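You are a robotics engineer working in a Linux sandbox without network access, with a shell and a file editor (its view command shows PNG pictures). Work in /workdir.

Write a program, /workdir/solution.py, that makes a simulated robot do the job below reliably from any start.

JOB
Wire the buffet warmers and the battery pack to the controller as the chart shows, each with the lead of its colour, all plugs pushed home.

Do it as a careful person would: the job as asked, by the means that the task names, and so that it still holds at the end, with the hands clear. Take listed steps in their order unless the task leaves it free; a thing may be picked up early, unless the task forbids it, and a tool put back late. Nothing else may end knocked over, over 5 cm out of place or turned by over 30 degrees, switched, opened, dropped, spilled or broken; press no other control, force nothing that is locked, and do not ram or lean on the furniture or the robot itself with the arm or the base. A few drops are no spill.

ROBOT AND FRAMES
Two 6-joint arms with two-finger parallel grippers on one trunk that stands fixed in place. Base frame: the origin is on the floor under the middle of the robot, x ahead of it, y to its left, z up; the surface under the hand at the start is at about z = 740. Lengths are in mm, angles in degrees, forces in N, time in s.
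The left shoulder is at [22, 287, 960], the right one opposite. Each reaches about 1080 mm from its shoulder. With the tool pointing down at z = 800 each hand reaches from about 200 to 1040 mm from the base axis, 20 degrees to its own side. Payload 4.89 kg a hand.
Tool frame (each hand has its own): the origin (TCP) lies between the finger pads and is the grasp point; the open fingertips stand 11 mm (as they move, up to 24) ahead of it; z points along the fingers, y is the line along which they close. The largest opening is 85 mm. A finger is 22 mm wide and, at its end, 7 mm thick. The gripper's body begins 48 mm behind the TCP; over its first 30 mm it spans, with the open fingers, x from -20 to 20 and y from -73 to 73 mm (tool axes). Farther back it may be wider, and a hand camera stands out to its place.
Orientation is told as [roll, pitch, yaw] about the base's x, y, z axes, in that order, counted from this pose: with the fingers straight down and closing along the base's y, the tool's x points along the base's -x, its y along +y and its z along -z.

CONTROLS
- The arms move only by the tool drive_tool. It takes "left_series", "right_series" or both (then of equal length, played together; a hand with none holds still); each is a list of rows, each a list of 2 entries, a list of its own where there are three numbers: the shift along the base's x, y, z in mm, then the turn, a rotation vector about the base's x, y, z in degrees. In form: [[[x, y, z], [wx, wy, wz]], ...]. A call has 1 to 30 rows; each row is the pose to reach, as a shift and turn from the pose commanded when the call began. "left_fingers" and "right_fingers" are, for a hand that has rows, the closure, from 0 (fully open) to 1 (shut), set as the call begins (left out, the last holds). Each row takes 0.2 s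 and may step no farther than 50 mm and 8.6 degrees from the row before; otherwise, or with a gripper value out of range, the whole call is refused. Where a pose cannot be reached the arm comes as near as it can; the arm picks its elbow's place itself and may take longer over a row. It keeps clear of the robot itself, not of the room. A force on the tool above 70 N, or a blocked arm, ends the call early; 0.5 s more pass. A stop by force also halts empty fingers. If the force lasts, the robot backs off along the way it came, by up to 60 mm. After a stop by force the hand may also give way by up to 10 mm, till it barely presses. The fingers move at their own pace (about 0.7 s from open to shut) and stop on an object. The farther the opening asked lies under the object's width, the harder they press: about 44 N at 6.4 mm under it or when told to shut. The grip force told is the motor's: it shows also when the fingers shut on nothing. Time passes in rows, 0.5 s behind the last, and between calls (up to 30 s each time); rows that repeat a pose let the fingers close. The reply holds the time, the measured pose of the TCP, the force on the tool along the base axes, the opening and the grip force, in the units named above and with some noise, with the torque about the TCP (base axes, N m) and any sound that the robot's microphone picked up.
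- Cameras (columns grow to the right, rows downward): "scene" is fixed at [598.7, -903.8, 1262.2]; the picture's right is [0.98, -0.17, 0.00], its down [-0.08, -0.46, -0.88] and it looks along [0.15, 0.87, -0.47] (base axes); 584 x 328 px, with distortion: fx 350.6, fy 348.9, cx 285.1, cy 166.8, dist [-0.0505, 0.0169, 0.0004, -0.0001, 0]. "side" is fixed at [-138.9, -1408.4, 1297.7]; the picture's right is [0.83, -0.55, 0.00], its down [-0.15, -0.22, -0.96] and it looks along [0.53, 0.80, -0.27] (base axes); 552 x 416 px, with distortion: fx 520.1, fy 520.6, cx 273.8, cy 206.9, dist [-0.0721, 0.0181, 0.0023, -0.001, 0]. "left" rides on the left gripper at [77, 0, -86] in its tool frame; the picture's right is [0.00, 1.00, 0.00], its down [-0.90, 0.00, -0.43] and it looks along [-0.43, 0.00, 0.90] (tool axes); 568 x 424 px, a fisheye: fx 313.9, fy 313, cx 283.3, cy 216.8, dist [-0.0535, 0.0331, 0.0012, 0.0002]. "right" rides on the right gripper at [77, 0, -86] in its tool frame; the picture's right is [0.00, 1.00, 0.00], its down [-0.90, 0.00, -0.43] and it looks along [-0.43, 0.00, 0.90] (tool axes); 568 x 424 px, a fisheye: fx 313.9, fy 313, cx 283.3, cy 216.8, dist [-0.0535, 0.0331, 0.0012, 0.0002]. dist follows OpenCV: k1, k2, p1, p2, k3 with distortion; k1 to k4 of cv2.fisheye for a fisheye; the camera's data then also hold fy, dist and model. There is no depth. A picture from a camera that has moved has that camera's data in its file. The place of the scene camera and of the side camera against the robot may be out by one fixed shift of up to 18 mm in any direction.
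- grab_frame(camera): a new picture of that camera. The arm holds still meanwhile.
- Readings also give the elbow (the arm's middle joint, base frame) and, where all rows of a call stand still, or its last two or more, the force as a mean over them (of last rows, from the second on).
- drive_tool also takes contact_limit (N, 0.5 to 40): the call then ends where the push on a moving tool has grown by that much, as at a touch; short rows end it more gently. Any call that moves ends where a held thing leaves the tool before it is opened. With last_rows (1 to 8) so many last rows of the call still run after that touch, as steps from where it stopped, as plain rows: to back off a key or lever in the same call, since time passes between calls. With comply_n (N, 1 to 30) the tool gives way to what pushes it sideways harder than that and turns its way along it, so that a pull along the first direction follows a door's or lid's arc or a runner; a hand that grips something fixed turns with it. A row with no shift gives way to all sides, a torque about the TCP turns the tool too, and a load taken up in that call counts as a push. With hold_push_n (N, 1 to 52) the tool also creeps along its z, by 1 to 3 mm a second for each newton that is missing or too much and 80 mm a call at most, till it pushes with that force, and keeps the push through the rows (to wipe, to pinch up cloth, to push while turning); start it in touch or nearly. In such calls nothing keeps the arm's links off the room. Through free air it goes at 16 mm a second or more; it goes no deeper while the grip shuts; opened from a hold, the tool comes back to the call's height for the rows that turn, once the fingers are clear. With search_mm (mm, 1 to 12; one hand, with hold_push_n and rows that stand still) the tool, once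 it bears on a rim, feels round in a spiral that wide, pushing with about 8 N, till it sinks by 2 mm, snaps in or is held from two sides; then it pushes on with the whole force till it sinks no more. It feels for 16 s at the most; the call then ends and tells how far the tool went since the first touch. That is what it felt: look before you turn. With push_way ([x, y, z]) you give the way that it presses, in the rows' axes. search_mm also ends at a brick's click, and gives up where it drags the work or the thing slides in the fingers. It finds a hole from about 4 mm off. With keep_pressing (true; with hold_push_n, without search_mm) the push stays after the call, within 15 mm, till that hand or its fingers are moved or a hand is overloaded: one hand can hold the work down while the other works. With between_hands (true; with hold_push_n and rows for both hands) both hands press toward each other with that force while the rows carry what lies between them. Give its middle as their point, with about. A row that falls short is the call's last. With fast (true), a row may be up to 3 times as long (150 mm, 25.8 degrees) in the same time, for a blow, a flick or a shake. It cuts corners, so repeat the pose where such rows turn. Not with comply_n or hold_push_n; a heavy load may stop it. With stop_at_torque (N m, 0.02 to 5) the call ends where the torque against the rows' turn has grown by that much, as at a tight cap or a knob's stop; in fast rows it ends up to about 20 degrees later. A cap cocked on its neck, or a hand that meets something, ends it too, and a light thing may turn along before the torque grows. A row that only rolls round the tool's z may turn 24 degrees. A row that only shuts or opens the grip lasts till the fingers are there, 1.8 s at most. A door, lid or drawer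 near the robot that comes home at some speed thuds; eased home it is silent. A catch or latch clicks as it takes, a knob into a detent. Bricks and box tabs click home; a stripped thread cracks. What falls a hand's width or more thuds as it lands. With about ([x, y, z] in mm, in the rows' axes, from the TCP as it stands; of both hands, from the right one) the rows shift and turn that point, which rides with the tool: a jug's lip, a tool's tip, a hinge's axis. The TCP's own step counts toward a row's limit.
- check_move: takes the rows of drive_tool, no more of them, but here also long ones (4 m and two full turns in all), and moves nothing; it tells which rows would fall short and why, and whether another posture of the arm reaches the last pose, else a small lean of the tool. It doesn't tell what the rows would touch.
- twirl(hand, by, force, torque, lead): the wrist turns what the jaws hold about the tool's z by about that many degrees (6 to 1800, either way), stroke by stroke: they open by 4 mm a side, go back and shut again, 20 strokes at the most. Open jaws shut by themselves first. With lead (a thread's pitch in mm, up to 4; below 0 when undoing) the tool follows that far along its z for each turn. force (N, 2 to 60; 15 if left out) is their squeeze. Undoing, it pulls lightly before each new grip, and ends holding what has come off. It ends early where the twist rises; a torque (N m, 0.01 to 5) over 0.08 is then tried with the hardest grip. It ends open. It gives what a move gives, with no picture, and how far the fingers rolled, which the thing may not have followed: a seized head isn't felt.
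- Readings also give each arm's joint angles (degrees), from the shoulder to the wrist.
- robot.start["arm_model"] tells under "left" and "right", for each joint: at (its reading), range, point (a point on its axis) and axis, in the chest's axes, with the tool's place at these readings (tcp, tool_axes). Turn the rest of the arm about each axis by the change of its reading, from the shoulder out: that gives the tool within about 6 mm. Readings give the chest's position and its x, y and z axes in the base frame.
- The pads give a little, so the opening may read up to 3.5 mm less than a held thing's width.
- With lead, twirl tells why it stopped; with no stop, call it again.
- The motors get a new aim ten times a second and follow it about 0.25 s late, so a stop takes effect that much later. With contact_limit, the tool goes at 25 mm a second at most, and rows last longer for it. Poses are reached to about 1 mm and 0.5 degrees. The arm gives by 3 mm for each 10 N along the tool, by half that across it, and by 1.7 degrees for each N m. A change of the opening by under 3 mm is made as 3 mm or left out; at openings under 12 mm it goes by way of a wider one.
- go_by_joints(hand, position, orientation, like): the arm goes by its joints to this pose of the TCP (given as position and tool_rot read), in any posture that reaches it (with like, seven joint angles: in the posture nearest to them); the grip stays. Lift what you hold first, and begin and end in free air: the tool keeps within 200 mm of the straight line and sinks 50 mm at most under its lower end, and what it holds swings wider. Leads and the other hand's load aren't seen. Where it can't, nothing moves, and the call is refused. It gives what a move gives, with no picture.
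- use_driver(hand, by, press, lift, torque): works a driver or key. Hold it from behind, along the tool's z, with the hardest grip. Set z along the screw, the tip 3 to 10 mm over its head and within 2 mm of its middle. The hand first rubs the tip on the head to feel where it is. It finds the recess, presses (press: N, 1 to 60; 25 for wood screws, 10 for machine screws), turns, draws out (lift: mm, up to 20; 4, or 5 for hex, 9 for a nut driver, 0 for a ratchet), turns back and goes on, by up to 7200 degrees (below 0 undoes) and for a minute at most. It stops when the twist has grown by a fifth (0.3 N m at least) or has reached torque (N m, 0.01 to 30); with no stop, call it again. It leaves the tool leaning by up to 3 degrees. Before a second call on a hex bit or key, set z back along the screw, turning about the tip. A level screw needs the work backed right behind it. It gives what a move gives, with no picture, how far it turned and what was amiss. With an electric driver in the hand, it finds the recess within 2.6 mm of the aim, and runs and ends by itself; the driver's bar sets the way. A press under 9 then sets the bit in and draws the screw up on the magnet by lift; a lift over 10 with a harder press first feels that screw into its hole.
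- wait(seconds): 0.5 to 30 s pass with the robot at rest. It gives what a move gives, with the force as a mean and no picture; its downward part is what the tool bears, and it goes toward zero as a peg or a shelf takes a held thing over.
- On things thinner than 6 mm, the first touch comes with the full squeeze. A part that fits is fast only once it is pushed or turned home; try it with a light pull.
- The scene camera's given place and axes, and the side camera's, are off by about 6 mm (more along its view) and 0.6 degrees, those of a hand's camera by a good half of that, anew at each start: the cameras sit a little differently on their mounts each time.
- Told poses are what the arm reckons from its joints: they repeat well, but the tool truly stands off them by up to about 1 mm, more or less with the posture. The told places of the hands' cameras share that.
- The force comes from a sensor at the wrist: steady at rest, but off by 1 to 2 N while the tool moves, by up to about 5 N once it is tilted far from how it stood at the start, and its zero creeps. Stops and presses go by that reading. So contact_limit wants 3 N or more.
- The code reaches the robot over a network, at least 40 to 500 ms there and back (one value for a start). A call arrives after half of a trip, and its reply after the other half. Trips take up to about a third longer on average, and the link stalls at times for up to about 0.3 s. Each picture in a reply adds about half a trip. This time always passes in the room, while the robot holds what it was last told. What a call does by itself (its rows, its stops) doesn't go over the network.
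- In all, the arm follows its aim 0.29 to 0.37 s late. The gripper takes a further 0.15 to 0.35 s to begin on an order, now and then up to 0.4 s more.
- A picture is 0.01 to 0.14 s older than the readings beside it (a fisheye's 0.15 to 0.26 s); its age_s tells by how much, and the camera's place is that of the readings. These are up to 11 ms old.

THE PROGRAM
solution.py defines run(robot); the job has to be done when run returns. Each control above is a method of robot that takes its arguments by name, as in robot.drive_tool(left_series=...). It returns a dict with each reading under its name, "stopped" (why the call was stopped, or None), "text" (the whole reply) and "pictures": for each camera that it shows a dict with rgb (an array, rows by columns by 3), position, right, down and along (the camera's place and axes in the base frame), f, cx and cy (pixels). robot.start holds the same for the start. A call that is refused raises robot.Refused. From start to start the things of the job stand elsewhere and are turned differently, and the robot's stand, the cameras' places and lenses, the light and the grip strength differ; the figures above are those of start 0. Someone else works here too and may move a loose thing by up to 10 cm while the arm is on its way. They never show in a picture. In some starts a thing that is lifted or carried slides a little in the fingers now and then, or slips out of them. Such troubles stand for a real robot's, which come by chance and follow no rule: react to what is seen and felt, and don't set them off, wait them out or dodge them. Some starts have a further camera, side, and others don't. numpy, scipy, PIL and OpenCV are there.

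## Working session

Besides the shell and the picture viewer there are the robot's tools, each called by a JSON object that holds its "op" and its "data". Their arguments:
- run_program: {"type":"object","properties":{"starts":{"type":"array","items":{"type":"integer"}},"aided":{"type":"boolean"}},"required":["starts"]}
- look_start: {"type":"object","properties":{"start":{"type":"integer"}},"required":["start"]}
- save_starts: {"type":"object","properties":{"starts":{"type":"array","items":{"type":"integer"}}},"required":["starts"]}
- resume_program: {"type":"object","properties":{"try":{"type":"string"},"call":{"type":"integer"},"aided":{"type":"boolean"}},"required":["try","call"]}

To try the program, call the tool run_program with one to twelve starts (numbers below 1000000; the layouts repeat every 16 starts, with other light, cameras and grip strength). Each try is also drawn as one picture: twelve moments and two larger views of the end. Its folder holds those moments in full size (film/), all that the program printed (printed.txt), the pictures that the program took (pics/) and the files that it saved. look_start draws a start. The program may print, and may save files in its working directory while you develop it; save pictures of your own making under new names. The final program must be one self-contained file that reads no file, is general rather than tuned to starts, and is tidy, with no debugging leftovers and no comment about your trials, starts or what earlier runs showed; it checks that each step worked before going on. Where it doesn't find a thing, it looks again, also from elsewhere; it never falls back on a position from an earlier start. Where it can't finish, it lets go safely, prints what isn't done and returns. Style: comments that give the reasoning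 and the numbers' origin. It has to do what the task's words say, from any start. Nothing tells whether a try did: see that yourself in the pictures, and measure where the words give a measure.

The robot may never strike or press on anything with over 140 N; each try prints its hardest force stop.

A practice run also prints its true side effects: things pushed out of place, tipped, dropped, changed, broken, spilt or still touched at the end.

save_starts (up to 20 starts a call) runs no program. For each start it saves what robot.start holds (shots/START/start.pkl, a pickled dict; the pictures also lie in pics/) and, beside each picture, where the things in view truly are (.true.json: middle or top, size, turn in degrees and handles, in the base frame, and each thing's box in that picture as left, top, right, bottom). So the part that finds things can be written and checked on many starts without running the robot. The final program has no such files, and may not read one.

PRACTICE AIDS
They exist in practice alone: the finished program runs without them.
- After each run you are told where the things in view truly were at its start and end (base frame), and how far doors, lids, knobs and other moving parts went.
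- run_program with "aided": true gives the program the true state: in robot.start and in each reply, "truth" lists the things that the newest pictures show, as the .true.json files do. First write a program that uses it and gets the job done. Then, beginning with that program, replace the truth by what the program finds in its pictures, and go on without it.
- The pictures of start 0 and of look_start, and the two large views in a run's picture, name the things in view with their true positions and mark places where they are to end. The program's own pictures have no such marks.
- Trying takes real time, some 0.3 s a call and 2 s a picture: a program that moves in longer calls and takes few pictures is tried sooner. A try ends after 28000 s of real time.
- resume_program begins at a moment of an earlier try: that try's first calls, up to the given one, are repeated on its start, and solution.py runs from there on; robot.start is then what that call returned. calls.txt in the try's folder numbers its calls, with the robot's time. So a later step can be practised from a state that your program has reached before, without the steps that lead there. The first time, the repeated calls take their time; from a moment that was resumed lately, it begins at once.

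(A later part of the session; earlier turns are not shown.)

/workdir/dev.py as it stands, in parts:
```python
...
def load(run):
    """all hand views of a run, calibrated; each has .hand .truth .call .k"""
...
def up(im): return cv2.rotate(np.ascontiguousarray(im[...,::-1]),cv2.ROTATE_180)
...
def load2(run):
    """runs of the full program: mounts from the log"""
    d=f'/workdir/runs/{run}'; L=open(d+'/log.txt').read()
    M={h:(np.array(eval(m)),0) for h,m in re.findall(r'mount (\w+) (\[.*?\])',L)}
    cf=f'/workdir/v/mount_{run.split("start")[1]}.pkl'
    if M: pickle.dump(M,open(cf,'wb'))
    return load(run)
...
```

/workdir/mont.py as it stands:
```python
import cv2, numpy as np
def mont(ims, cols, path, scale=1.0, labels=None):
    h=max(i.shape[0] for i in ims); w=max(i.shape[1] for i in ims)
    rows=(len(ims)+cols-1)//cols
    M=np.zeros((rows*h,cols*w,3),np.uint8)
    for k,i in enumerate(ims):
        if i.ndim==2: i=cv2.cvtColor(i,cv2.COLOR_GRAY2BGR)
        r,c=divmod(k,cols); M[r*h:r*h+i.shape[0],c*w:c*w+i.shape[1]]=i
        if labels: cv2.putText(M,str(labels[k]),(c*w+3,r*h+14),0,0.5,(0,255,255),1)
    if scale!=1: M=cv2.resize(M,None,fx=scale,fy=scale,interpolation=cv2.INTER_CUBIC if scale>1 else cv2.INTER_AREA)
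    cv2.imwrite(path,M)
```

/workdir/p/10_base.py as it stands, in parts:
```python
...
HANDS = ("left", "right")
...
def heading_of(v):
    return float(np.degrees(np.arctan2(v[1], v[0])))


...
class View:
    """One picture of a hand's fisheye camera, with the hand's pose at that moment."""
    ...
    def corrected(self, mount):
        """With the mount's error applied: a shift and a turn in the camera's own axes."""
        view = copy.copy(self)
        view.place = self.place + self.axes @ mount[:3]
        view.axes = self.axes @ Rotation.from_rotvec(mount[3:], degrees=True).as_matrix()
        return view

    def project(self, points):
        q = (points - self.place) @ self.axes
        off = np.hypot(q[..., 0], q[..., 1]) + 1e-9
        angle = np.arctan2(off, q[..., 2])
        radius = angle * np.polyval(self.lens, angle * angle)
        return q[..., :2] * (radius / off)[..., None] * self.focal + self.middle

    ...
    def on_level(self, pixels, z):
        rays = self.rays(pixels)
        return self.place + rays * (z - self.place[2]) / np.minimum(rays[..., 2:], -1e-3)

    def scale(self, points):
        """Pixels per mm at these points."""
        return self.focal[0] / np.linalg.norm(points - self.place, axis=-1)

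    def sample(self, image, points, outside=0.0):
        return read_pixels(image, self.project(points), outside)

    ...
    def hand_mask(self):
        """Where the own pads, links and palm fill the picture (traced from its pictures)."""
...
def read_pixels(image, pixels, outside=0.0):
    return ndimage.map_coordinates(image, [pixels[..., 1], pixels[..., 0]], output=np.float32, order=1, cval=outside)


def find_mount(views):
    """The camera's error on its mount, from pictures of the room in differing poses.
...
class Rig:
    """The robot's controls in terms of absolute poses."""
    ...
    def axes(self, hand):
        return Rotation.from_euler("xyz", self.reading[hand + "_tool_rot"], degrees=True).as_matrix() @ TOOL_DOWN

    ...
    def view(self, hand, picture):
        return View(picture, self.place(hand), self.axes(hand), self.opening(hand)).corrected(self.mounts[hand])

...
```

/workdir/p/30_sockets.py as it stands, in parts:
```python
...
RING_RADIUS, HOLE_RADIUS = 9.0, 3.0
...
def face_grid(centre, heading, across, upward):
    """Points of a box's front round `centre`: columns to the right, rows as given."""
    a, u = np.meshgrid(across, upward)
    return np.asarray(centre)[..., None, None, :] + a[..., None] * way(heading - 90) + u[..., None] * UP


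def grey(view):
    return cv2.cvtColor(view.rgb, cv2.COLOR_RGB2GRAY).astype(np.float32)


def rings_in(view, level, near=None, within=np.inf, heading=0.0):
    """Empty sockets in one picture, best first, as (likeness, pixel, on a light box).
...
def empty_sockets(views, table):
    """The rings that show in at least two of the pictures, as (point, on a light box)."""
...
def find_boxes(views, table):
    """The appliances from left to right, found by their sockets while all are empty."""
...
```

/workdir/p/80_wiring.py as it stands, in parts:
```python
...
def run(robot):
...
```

View /workdir/v/a.png

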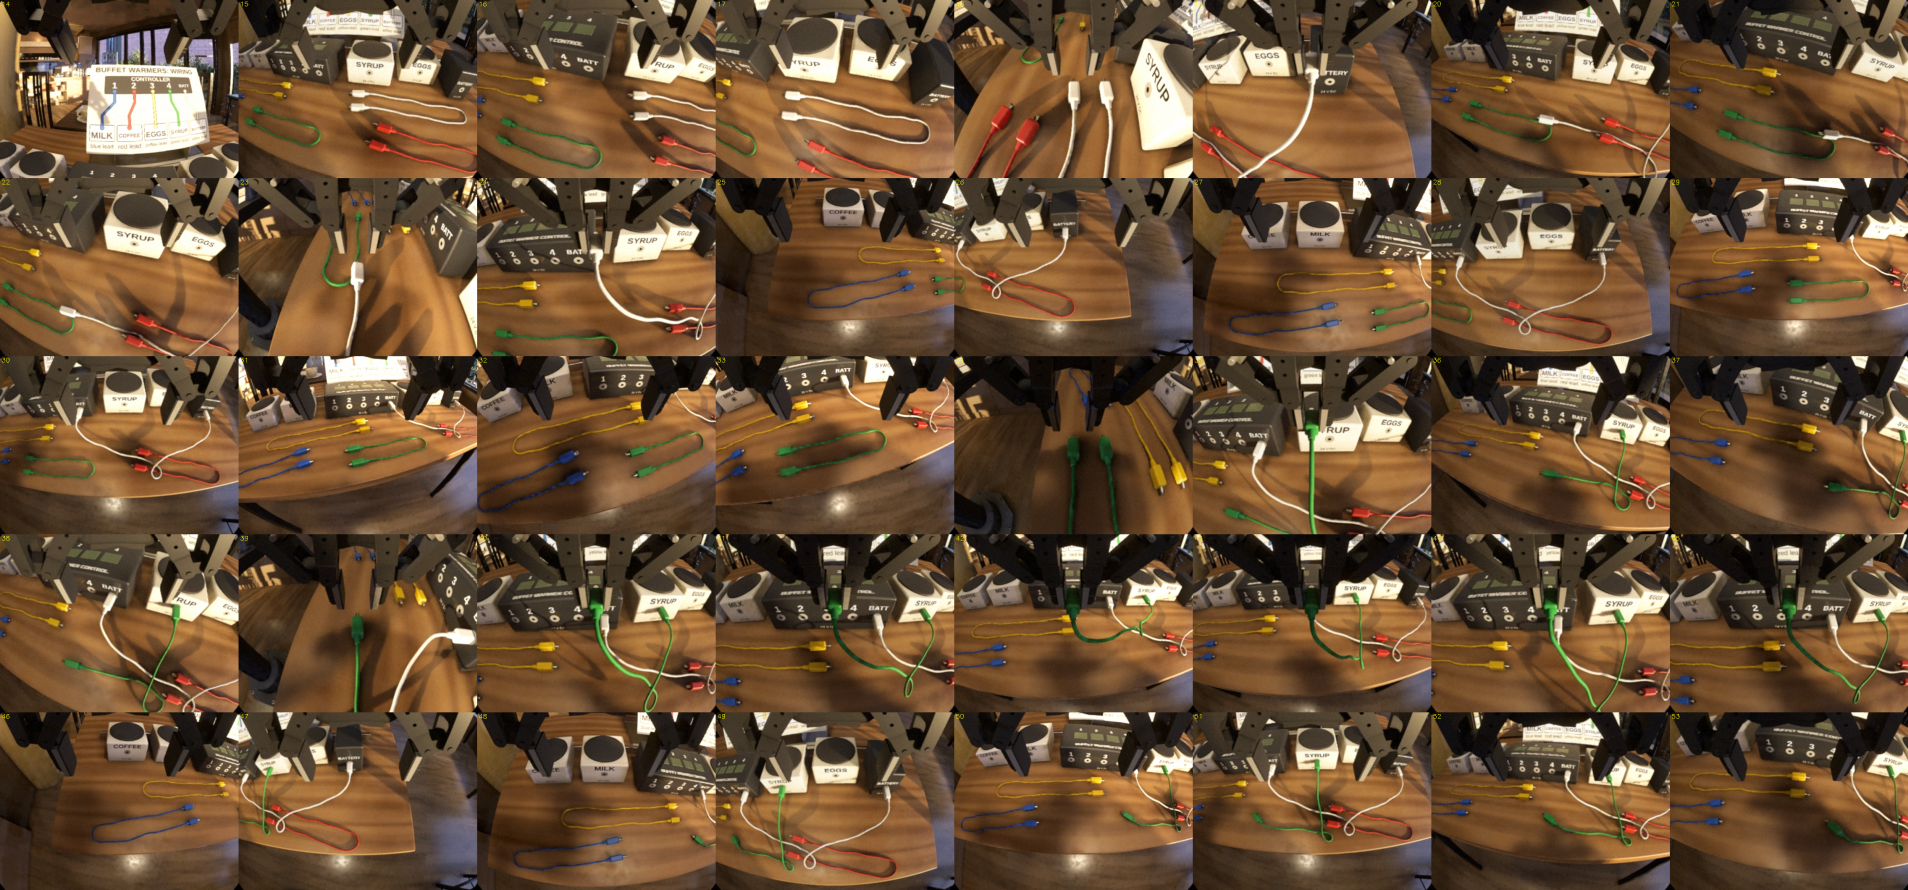

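{"op": "save_starts", "data": {"starts": [148,151]}}

```text
shots/148: start.pkl, pics/000_scene.true.json, pics/000_right.true.json, pics/000_left.true.json, pics/000_side.true.json
shots/151: start.pkl, pics/000_scene.true.json, pics/000_right.true.json, pics/000_left.true.json, pics/000_side.true.json
```

```bash
cd /workdir && cat >> dev.py <<'EOF'
import json
def load3(run):
    """runs of the final build: hand poses from the cameras' data"""
    d=f'/workdir/runs/{run}'; n=run.split("start")[1]
    S=pickle.load(open(f'/workdir/shots/{n}/start.pkl','rb'))
    class R: start=S; Refused=KeyError
    rig=Rig(R); rel={}
    for h in HANDS:
        v=rig.view(h,S['pictures'][h]); rel[h]=(v.axes.T@v.tool,(v.tcp-v.place)@v.axes)
    fs=[f for f in sorted(glob.glob(d+'/pics/*.png'),key=lambda f:int(f.split('/')[-1].split('_')[0])) if '/000_' not in f]
    V=[]
    for f in fs:
        h='left' if 'left' in f else 'right'; p=json.load(open(f[:-3]+'json')); p['rgb']=cv2.imread(f)[...,::-1]
        v=View(p,None,None,85.); v.tool=v.axes@rel[h][0]; v.tcp=v.place+v.axes@rel[h][1]; v.hand=h; v.k=len(V); V.append(v)
    cf=f'/workdir/v/mount_{n}.pkl'
    if os.path.exists(cf): M=pickle.load(open(cf,'rb'))
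    else:
        M={h:find_mount([v for v in V[:14] if v.hand==h]) for h in HANDS}; pickle.dump(M,open(cf,'wb')); print(run,M)
    return [v.corrected(M[v.hand][0]) for v in V],[(0,0,S)],rig
EOF
cat > t30.py <<'EOF'
from dev import *
V,calls,rig=load3('030_start148')
B=find_boxes(V[:14],740)
for b in B: print(b.kind,b.front,b.heading)
level=np.median([b.front[2] for b in B])
for k in [24,35]+list(range(40,46)):
    v=V[k]; v.opening=14
    print(k,v.hand,[(round(l,2),np.round(v.on_level(p,level)[:2],1).tolist()) for l,p,_ in rings_in(v,level,B[2].front,130.,B[2].heading)])
print([p for p,_ in empty_sockets(V[40:44],level-42)])
EOF
python t30.py
```

```text
030_start148 {'left': (array([ 0.5, -0.5,  4.8, -0. ,  0.3,  0.1]), np.float64(0.859923728924025)), 'right': (array([-1.1,  3.7, -5.1,  0.2,  0.1,  0.1]), np.float64(0.5452802768798545))}
warmer [850.1 384.  782.6] 0.05017456633292838
warmer [849.9 237.  782.4] -0.07127594060500922
controller [809.3  27.5 782.6] -5.881973099520621
warmer [ 820.5 -188.1  782.1] 0.5429597598678468
warmer [ 849.2 -325.7  782. ] 0.09570748871489096
battery [ 801.3 -453.2  782.1] 2.729253184501374
24 right [(np.float64(0.97), [799.9, -61.8]), (np.float64(0.96), [808.8, 27.6]), (np.float64(0.95), [813.0, 72.0]), (np.float64(0.85), [804.4, -17.1]), (np.float64(0.81), [817.4, 116.8])]
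35 right [(np.float64(0.9), [815.7, 69.2]), (np.float64(0.67), [813.8, 26.5])]
40 right [(np.float64(0.96), [815.9, 69.8]), (np.float64(0.96), [813.0, 24.9]), (np.float64(0.76), [818.6, 114.8])]
41 right [(np.float64(0.81), [818.3, 114.4]), (np.float64(0.8), [815.6, 69.7]), (np.float64(0.62), [809.7, -20.0])]
42 right [(np.float64(0.8), [818.4, 114.4])]
43 right [(np.float64(0.97), [815.3, 69.3]), (np.float64(0.96), [812.2, 24.5]), (np.float64(0.83), [818.0, 114.2])]
44 right [(np.float64(0.96), [815.5, 69.7]), (np.float64(0.96), [812.7, 24.9]), (np.float64(0.8), [818.2, 114.6])]
45 right [(np.float64(0.97), [815.9, 69.7]), (np.float64(0.82), [818.5, 114.5])]
[array([848.3, 236.2, 782.5]), array([818.3, 114.4, 782.4]), array([ 849.9, -326.9,  781.8]), array([816.2,  69.9, 781.7]), array([814.9,  25.4, 780.2])]
```

```bash
cd /workdir && cat > t31.py <<'EOF'
from dev import *
V,calls,rig=load3('030_start148')
ims=[];lab=[]
for v in V[24:]:
    tilt=np.degrees(np.arccos(-v.tool[2,2]))
    if 860<v.tcp[2]<900 and 700<v.tcp[0]<800 and -80<v.tcp[1]<130:
        P=np.array([812 if v.k<100 else 828,-20.,782.3]) if v.tcp[1]<35 else np.array([840,70.,782.3])
        c=np.round(v.project(P)).astype(int)
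        ims.append(cv2.resize(up(v.rgb[c[1]-50:c[1]+50,c[0]-60:c[0]+60]),None,fx=2,fy=2,interpolation=cv2.INTER_CUBIC)); lab.append(v.k)
print(len(ims),lab)
mont(ims[:48],8,'v/a.png',1,lab[:48])
EOF
python t31.py
```

```text
161 [40, 41, 44, 45, 56, 57, 60, 61, 70, 72, 73, 76, 77, 86, 88, 89, 92, 93, 101, 102, 107, 110, 112, 146, 148, 149, 152, 153, 162, 164, 165, 168, 169, 180, 181, 184, 185, 194, 196, 197, 200, 201, 212, 213, 216, 217, 229, 231, 232, 235, 236, 245, 247, 248, 251, 252, 261, 263, 264, 267, 268, 276, 279, 280, 283, 284, 293, 295, 296, 299, 300, 311, 312, 315, 316, 327, 328, 331, 332, 343, 344, 347, 348, 359, 360, 363, 364, 372, 375, 376, 379, 380, 389, 391, 392, 395, 396, 405, 407, 408, 411, 412, 421, 424, 426, 427, 430, 431, 440, 442, 445, 446, 449, 450, 462, 464, 465, 468, 469, 481, 482, 484, 485, 488, 489, 497, 500, 501, 504, 505, 514, 516, 517, 520, 521, 530, 533, 535, 536, 539, 540, 549, 551, 552, 555, 556, 565, 567, 570, 571, 574, 575, 587, 592, 593, 596, 597, 608, 609, 612, 613]
```

View /workdir/v/a.png

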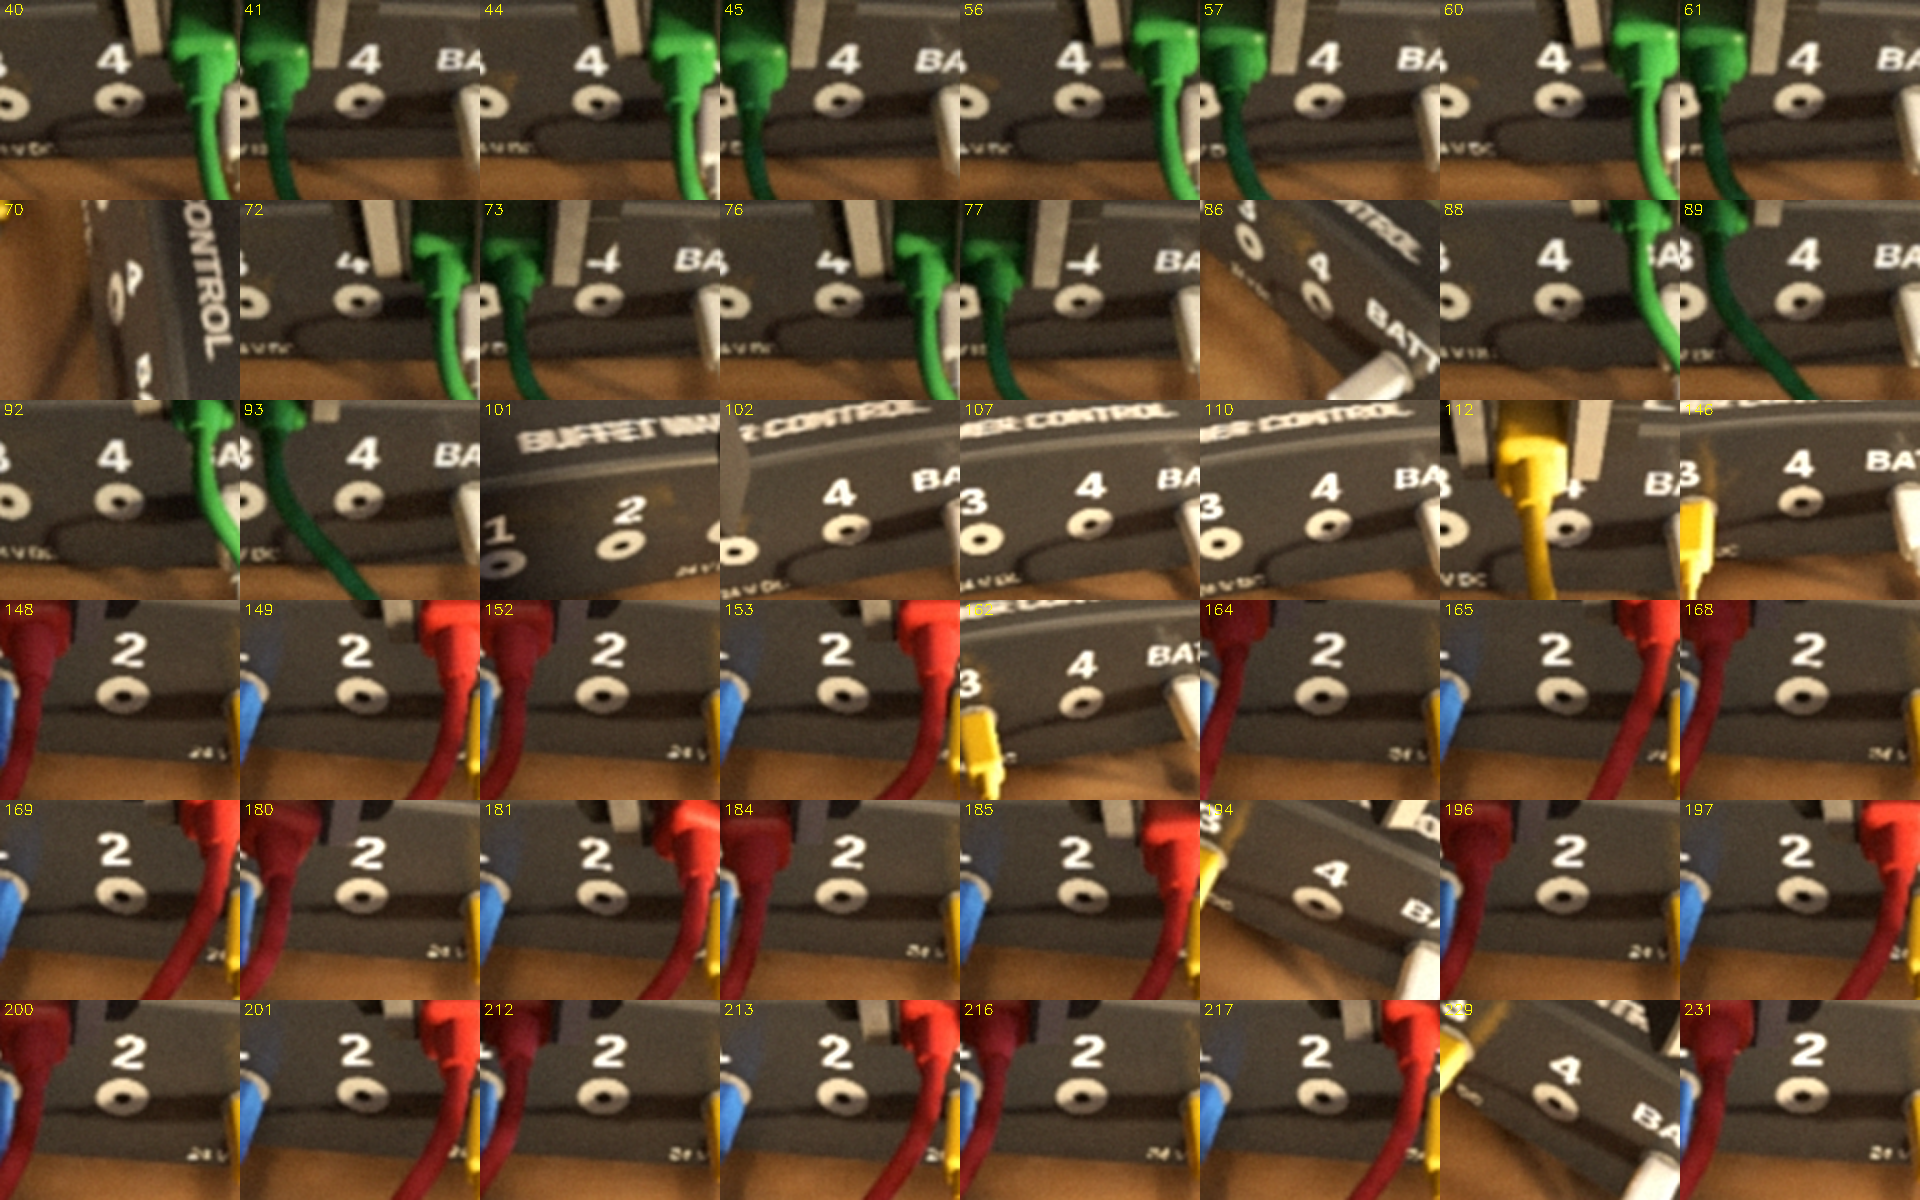

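```bash
cd /workdir && nproc && cat > t32.py <<'EOF'
# collect candidate patches from all close/first views of many runs
from dev import *
from multiprocessing import Pool
steps = np.arange(-12.0, 12.1, 0.5); across, upward = np.meshgrid(steps, steps); radius = np.hypot(across, upward)
def cands(view,level,heading):
    image = grey(view); log = np.log(image + 20)
    dots = np.max([cv2.GaussianBlur(log, (0, 0), 2 * s) - cv2.GaussianBlur(log, (0, 0), s) for s in (1.3, 2.2, 3.6)], 0)
    rows, columns = np.nonzero((dots == cv2.dilate(dots, np.ones((7, 7)))) & (dots > 0.07) & ~view.hand_mask())
    points = view.on_level(np.c_[columns, rows].astype(float), level); out=[]
    for point in points[view.scale(points) > 0.6]:
        for _ in range(4):
            patch = view.sample(image, face_grid(point, heading, steps, steps))
            ring = patch[(radius > 5.2) & (radius < 7.2)]; hole = patch[radius < 1.6].mean()
            weight = np.clip((hole + np.percentile(ring, 20)) / 2 - patch, 0, None) * (radius < 4.5) + 1e-9
            point = face_grid(point, heading, np.average(across, weights=weight), np.average(upward, weights=weight))[0, 0]
        low,mid=np.percentile(ring,(3,50))
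        if mid-hole>12 and low>hole: out.append((point,patch,view.scale(point)))
    return out
def work(run):
    try:
        V,calls,rig=load3(run) if run.startswith('030') else load2(run)
    except Exception as e:
        print(run,'skip',e); return []
    B=find_boxes(V[:14],740); level=np.median([b.front[2] for b in B]); out=[]
    for v in V:
        tilt=np.degrees(np.arccos(-v.tool[2,2])); hd=heading_of(-v.tool[:,0])
        close=855<v.tcp[2]<905 and abs(hd)<25 and (v.opening<22 if not run.startswith('030') else v.tcp[0]>700 and tilt>20)
        if run.startswith('030') and close: v.opening=14
        if (close and v.k<300) or v.k<14:
            for p,patch,s in cands(v,level,hd if close and v.k>13 else 0.):
                out.append(dict(run=run,k=v.k,close=close and v.k>13,p=p,patch=patch,s=s))
    return out
if __name__=='__main__':
    runs=sorted(os.path.basename(d) for d in glob.glob('runs/0*') if os.path.basename(d)[:3] in ('022','024','026','029'))+['030_start148','030_start151']
    with Pool(4) as P: R=sum(P.map(work,runs,1),[])
    pickle.dump(R,open('v/cands.pkl','wb')); print(len(R))
EOF
time OMP_NUM_THREADS=1 python t32.py 2>&1 | tail
```

```text
2
024_start112 skip list index out of range
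024_start65 skip list index out of range
024_start78 skip list index out of range
024_start99 skip list index out of range
022_start49 skip list index out of range
022_start59 skip list index out of range
024_start20011 skip list index out of range
024_start88 skip list index out of range
030_start151 {'left': (array([-2.3,  1.1,  2.4, -0.5,  0.1, -0.1]), np.float64(0.4646806431271924)), 'right': (array([-1.7,  1.2, -2.3,  0. , -0.3,  0.1]), np.float64(0.6083560832660693))}
22372
real	3m45.980s
user	7m18.706s
sys	0m3.186s
```

```bash
cd /workdir && cat > t33.py <<'EOF'
from dev import *
R=pickle.load(open('v/cands.pkl','rb')); print(Counter(r['run'] for r in R))
steps = np.arange(-12.0, 12.1, 0.5); across, upward = np.meshgrid(steps, steps); radius = np.hypot(across, upward)
def old(patch,s):
    ring = patch[(radius > 5.2) & (radius < 7.2)]; hole = patch[radius < 1.6].mean()
    front = np.median(patch[(radius > 10.8) & (radius < 12)]); low, middle = np.percentile(ring, (3, 50))
    if middle - hole < 25 or low - hole < 0.3 * (middle - hole): return 0
    model = np.select([radius < HOLE_RADIUS, radius < RING_RADIUS], [hole, middle], front).astype(np.float32)
    model = cv2.GaussianBlur(model, (0, 0), 2.0 / s)
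    return (np.corrcoef(model[radius < 12], patch[radius < 12])[0, 1]+np.corrcoef(model[radius < 8], patch[radius < 8])[0, 1])/2
def new(patch,s):
    ring = patch[(radius > 5.2) & (radius < 7.2)]; hole = patch[radius < 1.6].mean()
    low, middle = np.percentile(ring, (3, 50))
    if middle - hole < 25 or low - hole < max(0.15 * (middle - hole),7.5): return 0
    spokes=np.dstack([across,upward])/(radius[...,None]+1e-9)
    light=read_pixels(patch,(6.0*spokes+12)*2)
    patch=hole+(patch-hole)*(middle-hole)/np.maximum(light-hole,low-hole)
    front = np.median(patch[(radius > 10.8) & (radius < 12)])
    model = np.select([radius < HOLE_RADIUS, radius < RING_RADIUS], [hole, middle], front).astype(np.float32)
    model = cv2.GaussianBlur(model, (0, 0), 2.0 / s)
    return (np.corrcoef(model[radius < 12], patch[radius < 12])[0, 1]+np.corrcoef(model[radius < 8], patch[radius < 8])[0, 1])/2
def mid(patch,s):
    ring = patch[(radius > 5.2) & (radius < 7.2)]; hole = patch[radius < 1.6].mean()
    front = np.median(patch[(radius > 10.8) & (radius < 12)]); low, middle = np.percentile(ring, (3, 50))
    if middle - hole < 25 or low - hole < max(0.15 * (middle - hole),7.5): return 0
    model = np.select([radius < HOLE_RADIUS, radius < RING_RADIUS], [hole, middle], front).astype(np.float32)
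    model = cv2.GaussianBlur(model, (0, 0), 2.0 / s)
    return (np.corrcoef(model[radius < 12], patch[radius < 12])[0, 1]+np.corrcoef(model[radius < 8], patch[radius < 8])[0, 1])/2
for r in R:
    r['old'],r['new'],r['mid']=old(r['patch'],r['s']),new(r['patch'],r['s']),mid(r['patch'],r['s'])
    ring = r['patch'][(radius > 5.2) & (radius < 7.2)]; hole = r['patch'][radius < 1.6].mean(); low, middle = np.percentile(ring, (3, 50)); r['ratio']=(low-hole)/(middle-hole); r['hlm']=(hole,low,middle)
for r in R:
    if r['run']=='030_start148' and r['close'] and ((abs(r['p'][1]+20)<3 and abs(r['p'][0]-810)<5) or (r['k']>140 and abs(r['p'][1]-70)<3 and abs(r['p'][0]-840)<5)) and r['k']<170:
        print(r['k'],r['p'],*[f"{r[x]:.2f}" for x in ('old','mid','new','ratio')],np.round(r['hlm']))
for name in ('old','mid','new'): print(name,[sum(r[name]>t for r in R) for t in (.55,.65,.7,.8)])
pickle.dump(R,open('v/cands2.pkl','wb'))
N=sorted([r for r in R if r['new']>0.65 and r['old']<=0.65 and not (r['run']=='030_start148' and r['k']>45)],key=lambda r:-r['new'])
print(len(N)); 
ims=[cv2.cvtColor(cv2.resize(np.uint8(r['patch'][::-1]),None,fx=2,fy=2),cv2.COLOR_GRAY2BGR) for r in N[:200]]
mont(ims,20,'v/a.png',1,[f"{100*r['new']:.0f} {100*r['mid']:.0f} {100*r['ratio']:.0f}" for r in N[:200]])
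EOF
python t33.py
```

```text
Counter({'026_start114': 1281, '030_start148': 1256, '029_start138': 1245, '029_start142': 1223, '026_start101': 1214, '029_start128': 1206, '029_start140': 1189, '029_start137': 1178, '026_start103': 1164, '026_start127': 1160, '029_start125': 1154, '029_start134': 1124, '026_start123': 1096, '029_start130': 1069, '026_start104': 1066, '029_start139': 1055, '026_start109': 1030, '029_start131': 1018, '026_start113': 935, '030_start151': 709})
88 [809.9 -20.2 782.2] 0.00 0.62 0.87 0.28 [ 34.  73. 171.]
89 [809.6 -19.9 782.2] 0.62 0.62 0.90 0.31 [ 34.  78. 174.]
92 [810.2 -20.2 782.2] 0.00 0.64 0.88 0.29 [ 35.  76. 176.]
93 [810.3 -20.2 781.8] 0.62 0.62 0.89 0.32 [ 33.  78. 178.]
old [np.int64(2392), np.int64(2074), np.int64(1963), np.int64(1774)]
mid [np.int64(2871), np.int64(2170), np.int64(1989), np.int64(1775)]
new [np.int64(3698), np.int64(2963), np.int64(2527), np.int64(1969)]
871
```

View /workdir/v/a.png

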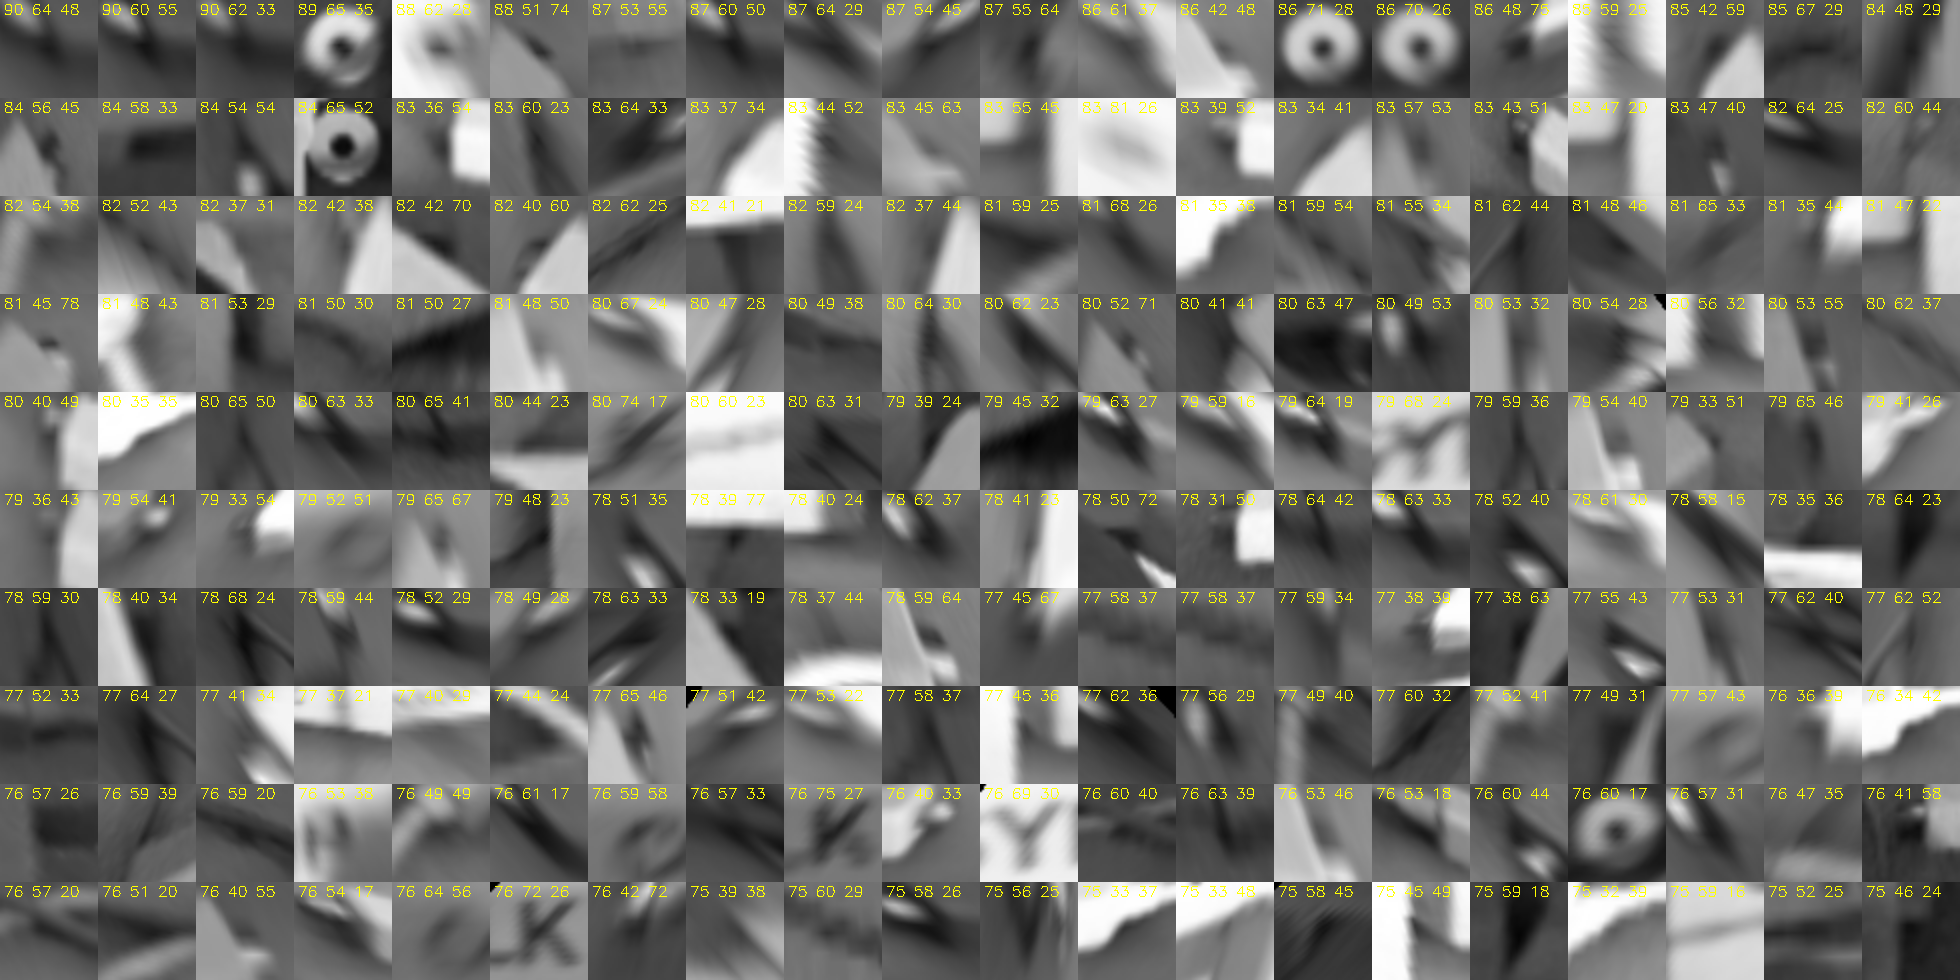

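```bash
cd /workdir && sed -i 's/ and tilt>20//' t32.py && cat > t34.py <<'EOF'
from t32 import *
R=[r for r in pickle.load(open('v/cands.pkl','rb')) if not r['run'].startswith('030')]
runs=sorted(os.path.basename(d) for d in glob.glob('runs/030*'))
with Pool(2) as P: R+=sum(P.map(work,runs,1),[])
pickle.dump(R,open('v/cands.pkl','wb')); print(len(R))
EOF
OMP_NUM_THREADS=1 python t34.py | tail -1
python - <<'EOF'
import re
s=open('/workdir/t33.py').read()
s=s.replace("print(Counter(r['run'] for r in R))","").replace("if r['new']>0.65 and r['old']<=0.65","if r['new']>0.65 and r['old']<=0.65 and r['hlm'][1]>1.4*r['hlm'][0]+8").replace("{100*r['ratio']:.0f}\" for","{(r['hlm'][1]-8)/r['hlm'][0]:.1f}\" for")
open('/workdir/t33.py','w').write(s)
EOF
python t33.py
```

```text
28119
35 [809.9 -20.5 782.1] 0.00 0.58 0.78 0.24 [ 59.  81. 153.]
40 [810.6 -20.  781.5] 0.00 0.58 0.81 0.26 [ 34.  68. 162.]
41 [809.7 -20.  782.3] 0.62 0.62 0.90 0.32 [ 33.  73. 160.]
44 [809.4 -20.1 782.4] 0.00 0.55 0.77 0.24 [ 33.  62. 155.]
45 [809.7 -20.1 782.6] 0.61 0.61 0.87 0.30 [ 36.  74. 162.]
56 [809.6 -20.1 782.5] 0.00 0.61 0.88 0.29 [ 36.  73. 165.]
57 [809.8 -20.2 782.4] 0.62 0.62 0.88 0.33 [ 38.  83. 174.]
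60 [810.6 -20.1 781.7] 0.00 0.60 0.84 0.27 [ 40.  77. 177.]
61 [809.9 -20.  782.3] 0.61 0.61 0.86 0.30 [ 37.  78. 173.]
72 [810.  -20.3 782.3] 0.00 0.60 0.82 0.25 [ 34.  66. 163.]
73 [810.4 -20.6 781.7] 0.00 0.59 0.88 0.27 [ 38.  72. 164.]
76 [810.7 -20.2 781.7] 0.00 0.60 0.84 0.25 [ 38.  68. 158.]
77 [810.2 -20.2 782.2] 0.00 0.61 0.87 0.30 [ 39.  76. 165.]
88 [809.9 -20.2 782.2] 0.00 0.62 0.87 0.28 [ 34.  73. 171.]
89 [809.6 -19.9 782.2] 0.62 0.62 0.90 0.31 [ 34.  78. 174.]
92 [810.2 -20.2 782.2] 0.00 0.64 0.88 0.29 [ 35.  76. 176.]
93 [810.3 -20.2 781.8] 0.62 0.62 0.89 0.32 [ 33.  78. 178.]
107 [811.6 -20.9 782.3] 0.00 0.61 0.82 0.24 [ 49.  89. 216.]
110 [811.2 -20.6 782.3] 0.00 0.59 0.76 0.22 [ 49.  85. 214.]
112 [811.6 -20.8 782. ] 0.60 0.60 0.84 0.37 [ 35.  98. 204.]
148 [840.4  68.6 782.1] 0.59 0.59 0.91 0.47 [ 21.  78. 141.]
149 [841.2  68.8 781.6] 0.57 0.57 0.92 0.46 [ 22.  72. 130.]
152 [840.5  68.4 782.2] 0.60 0.60 0.92 0.48 [ 18.  82. 149.]
153 [840.4  68.6 782.1] 0.57 0.57 0.90 0.36 [ 21.  69. 154.]
162 [839.9  68.6 782.2] 0.00 0.36 0.41 0.25 [22. 37. 80.]
164 [840.9  68.3 781.7] 0.59 0.59 0.92 0.48 [ 17.  77. 141.]
165 [840.6  68.5 781.8] 0.58 0.58 0.93 0.41 [ 18.  69. 142.]
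168 [841.   68.2 781.8] 0.59 0.59 0.93 0.45 [ 19.  79. 150.]
169 [840.6  68.7 781.9] 0.58 0.58 0.92 0.44 [ 19.  72. 140.]
old [np.int64(2820), np.int64(2344), np.int64(2205), np.int64(1968)]
mid [np.int64(3451), np.int64(2464), np.int64(2239), np.int64(1970)]
new [np.int64(4527), np.int64(3574), np.int64(3044), np.int64(2311)]
88
```

View /workdir/v/a.png

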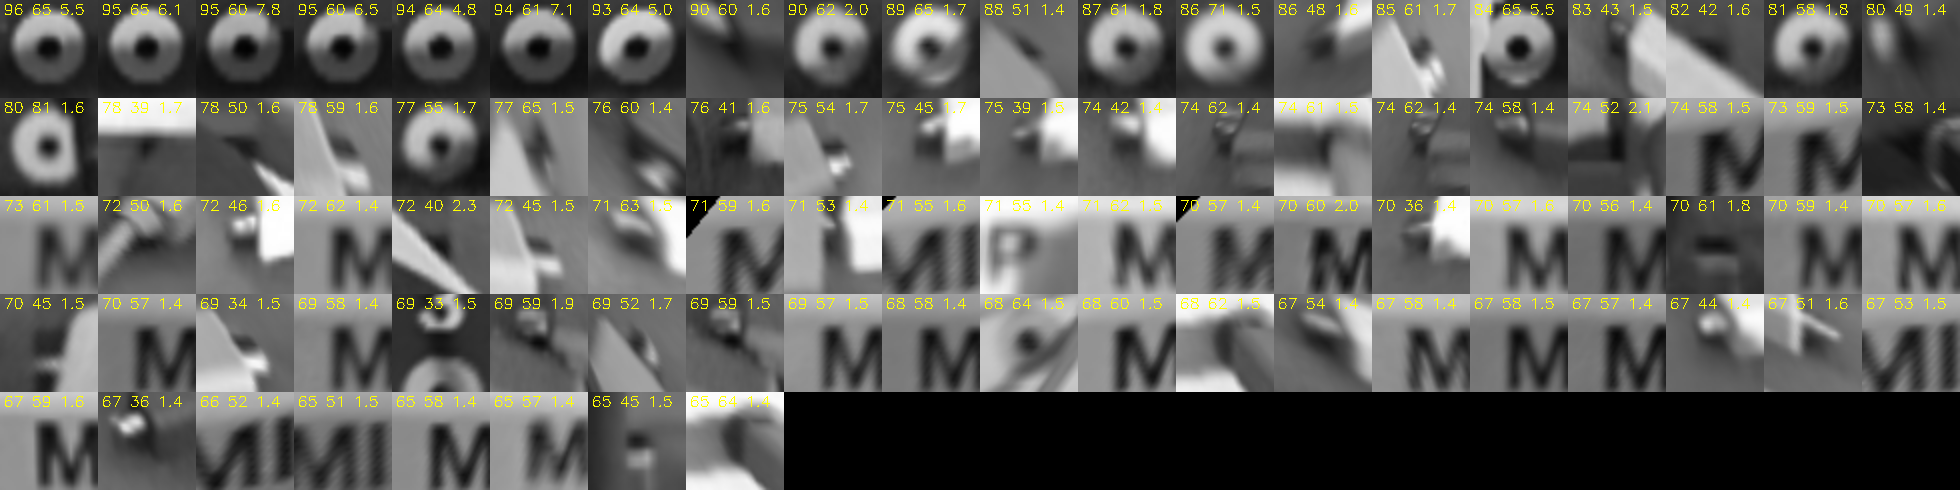

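```bash
cd /workdir && cat > t35.py <<'EOF'
from dev import *
R=pickle.load(open('v/cands2.pkl','rb'))
steps = np.arange(-12.0, 12.1, 0.5); across, upward = np.meshgrid(steps, steps); radius = np.hypot(across, upward)
for r in R: r['front']=np.median(r['patch'][(radius > 10.8) & (radius < 12)])/r['hlm'][2]
N=sorted([r for r in R if r['new']>0.6 and r['old']<=0.7 and (r['front']<0.8 or r['hlm'][1]>2*r['hlm'][0]+8) and not (r['run']=='030_start148' and r['k']>45)],key=lambda r:r['front'])
print(len(N))
M=sorted([r for r in R if 0.65<r['old']<=0.8 and r['close'] and r['front']>0.8],key=lambda r:r['old']); print(len(M))
N=N[:120]+M[::max(1,len(M)//80)][:80]
ims=[cv2.cvtColor(cv2.resize(np.uint8(r['patch'][::-1]),None,fx=2,fy=2),cv2.COLOR_GRAY2BGR) for r in N]
mont(ims,20,'v/a.png',1,[f"{100*r['new']:.0f} {100*r['old']:.0f} {100*r['front']:.0f}" for r in N])
print([ (r['old'].round(2),r['new'].round(2)) for r in R if r['front']<0.6 and r['old']>0.7 and r['new']<r['old']-0.05])
EOF
python t35.py
```

```text
47
107
[]
```

View /workdir/v/a.png

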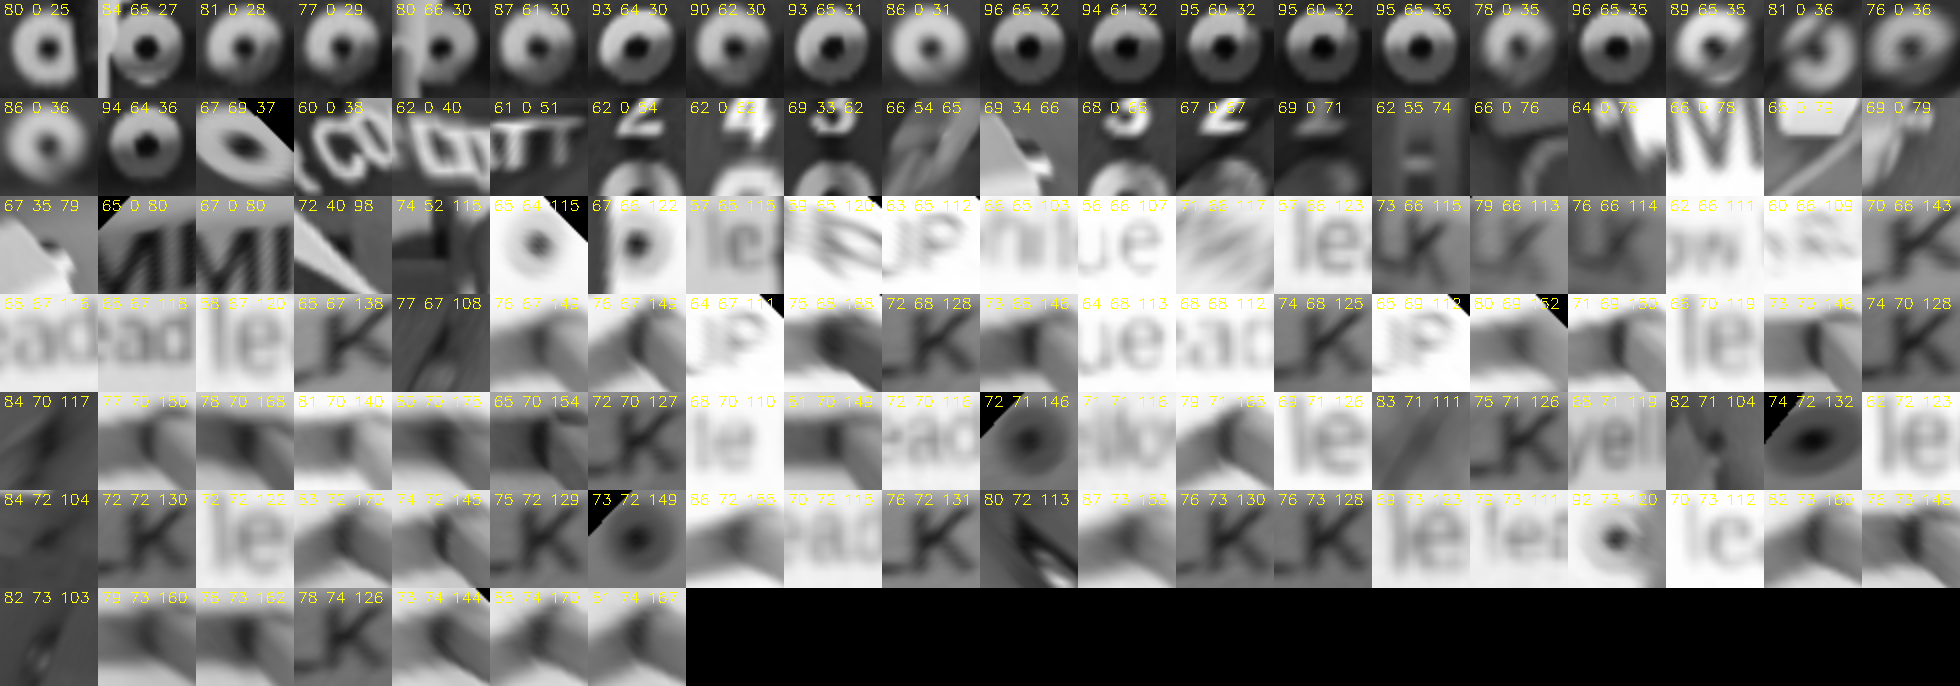

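```bash
cd /workdir && cp -r p p_030 && cp solution.py final_030.py && cat ed.py | head -20 && grep -n "def rings_in" -A42 p/*.py | head -60
```

```text
def sub(f,a,b):
    s=open(f).read(); assert s.count(a)==1,(f,a,s.count(a)); open(f,'w').write(s.replace(a,b))
def between(f,a,z,b):
    s=open(f).read(); i=s.index(a); j=s.index(z,i) if z else len(s); open(f,'w').write(s[:i]+b+s[j:])
B,C,S,L,H,G,J,W=['/workdir/p/'+n+'.py' for n in '10_base 20_colour 30_sockets 40_leads 50_chart 60_grasp 70_job 80_wiring'.split()]
p/30_sockets.py:51:def rings_in(view, level, near=None, within=np.inf, heading=0.0):
p/30_sockets.py-52-    """Empty sockets in one picture, best first, as (likeness, pixel, on a light box).
p/30_sockets.py-53-
p/30_sockets.py-54-    Each dark dot is put at the sockets' height and its surroundings are read in rings
p/30_sockets.py-55-    on an upright face: a socket is a dark hole in an even, light ring, with a darker
p/30_sockets.py-56-    front (controller, battery) or a yet lighter one (warmer) round that.
p/30_sockets.py-57-    """
p/30_sockets.py-58-    image = grey(view)
p/30_sockets.py-59-    log = np.log(image + 20)
p/30_sockets.py-60-    dots = np.max([cv2.GaussianBlur(log, (0, 0), 2 * s) - cv2.GaussianBlur(log, (0, 0), s) for s in (1.3, 2.2, 3.6)], 0)
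p/30_sockets.py-61-    rows, columns = np.nonzero((dots == cv2.dilate(dots, np.ones((7, 7)))) & (dots > 0.07) & ~view.hand_mask())
p/30_sockets.py-62-    pixels = np.c_[columns, rows].astype(float)
p/30_sockets.py-63-    points = view.on_level(pixels, level)
p/30_sockets.py-64-    kept = view.scale(points) > 0.6
p/30_sockets.py-65-    if near is not None:
p/30_sockets.py-66-        kept &= np.linalg.norm(points - near, axis=1) < within
p/30_sockets.py-67-    steps = np.arange(-12.0, 12.1, 0.5)
p/30_sockets.py-68-    across, upward = np.meshgrid(steps, steps)
p/30_sockets.py-69-    radius = np.hypot(across, upward)
p/30_sockets.py-70-    found = []
p/30_sockets.py-71-    for point in points[kept]:
p/30_sockets.py-72-        for _ in range(4):      # centre on the hole
p/30_sockets.py-73-            patch = view.sample(image, face_grid(point, heading, steps, steps))
p/30_sockets.py-74-            ring = patch[(radius > 5.2) & (radius < 7.2)]
p/30_sockets.py-75-            hole = patch[radius < 1.6].mean()
p/30_sockets.py-76-            weight = np.clip((hole + np.percentile(ring, 20)) / 2 - patch, 0, None) * (radius < 4.5) + 1e-9
p/30_sockets.py-77-            point = face_grid(point, heading, np.average(across, weights=weight),
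p/30_sockets.py-78-                              np.average(upward, weights=weight))[0, 0]
p/30_sockets.py-79-        front = np.median(patch[(radius > 10.8) & (radius < 12)])
p/30_sockets.py-80-        low, middle = np.percentile(ring, (3, 50))
p/30_sockets.py-81-        if middle - hole < 25 or low - hole < 0.3 * (middle - hole):
p/30_sockets.py-82-            continue
p/30_sockets.py-83-        model = np.select([radius < HOLE_RADIUS, radius < RING_RADIUS], [hole, middle], front).astype(np.float32)
p/30_sockets.py-84-        model = cv2.GaussianBlur(model, (0, 0), 2.0 / view.scale(point))
p/30_sockets.py-85-        likeness = np.corrcoef(model[radius < 12], patch[radius < 12])[0, 1]
p/30_sockets.py-86-        inner = np.corrcoef(model[radius < 8], patch[radius < 8])[0, 1]
p/30_sockets.py-87-        if (likeness + inner) / 2 > 0.55 and all(np.linalg.norm(view.project(point) - f[1]) > 3 for f in found):
p/30_sockets.py-88-            found.append(((likeness + inner) / 2, view.project(point), front > 0.8 * middle))
p/30_sockets.py-89-    return sorted(found, key=lambda f: -f[0])
p/30_sockets.py-90-
p/30_sockets.py-91-
p/30_sockets.py-92-def meet(views, pixels):
p/30_sockets.py-93-    """The point where the rays of these pixels cross, strays left out; None if they don't."""
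```

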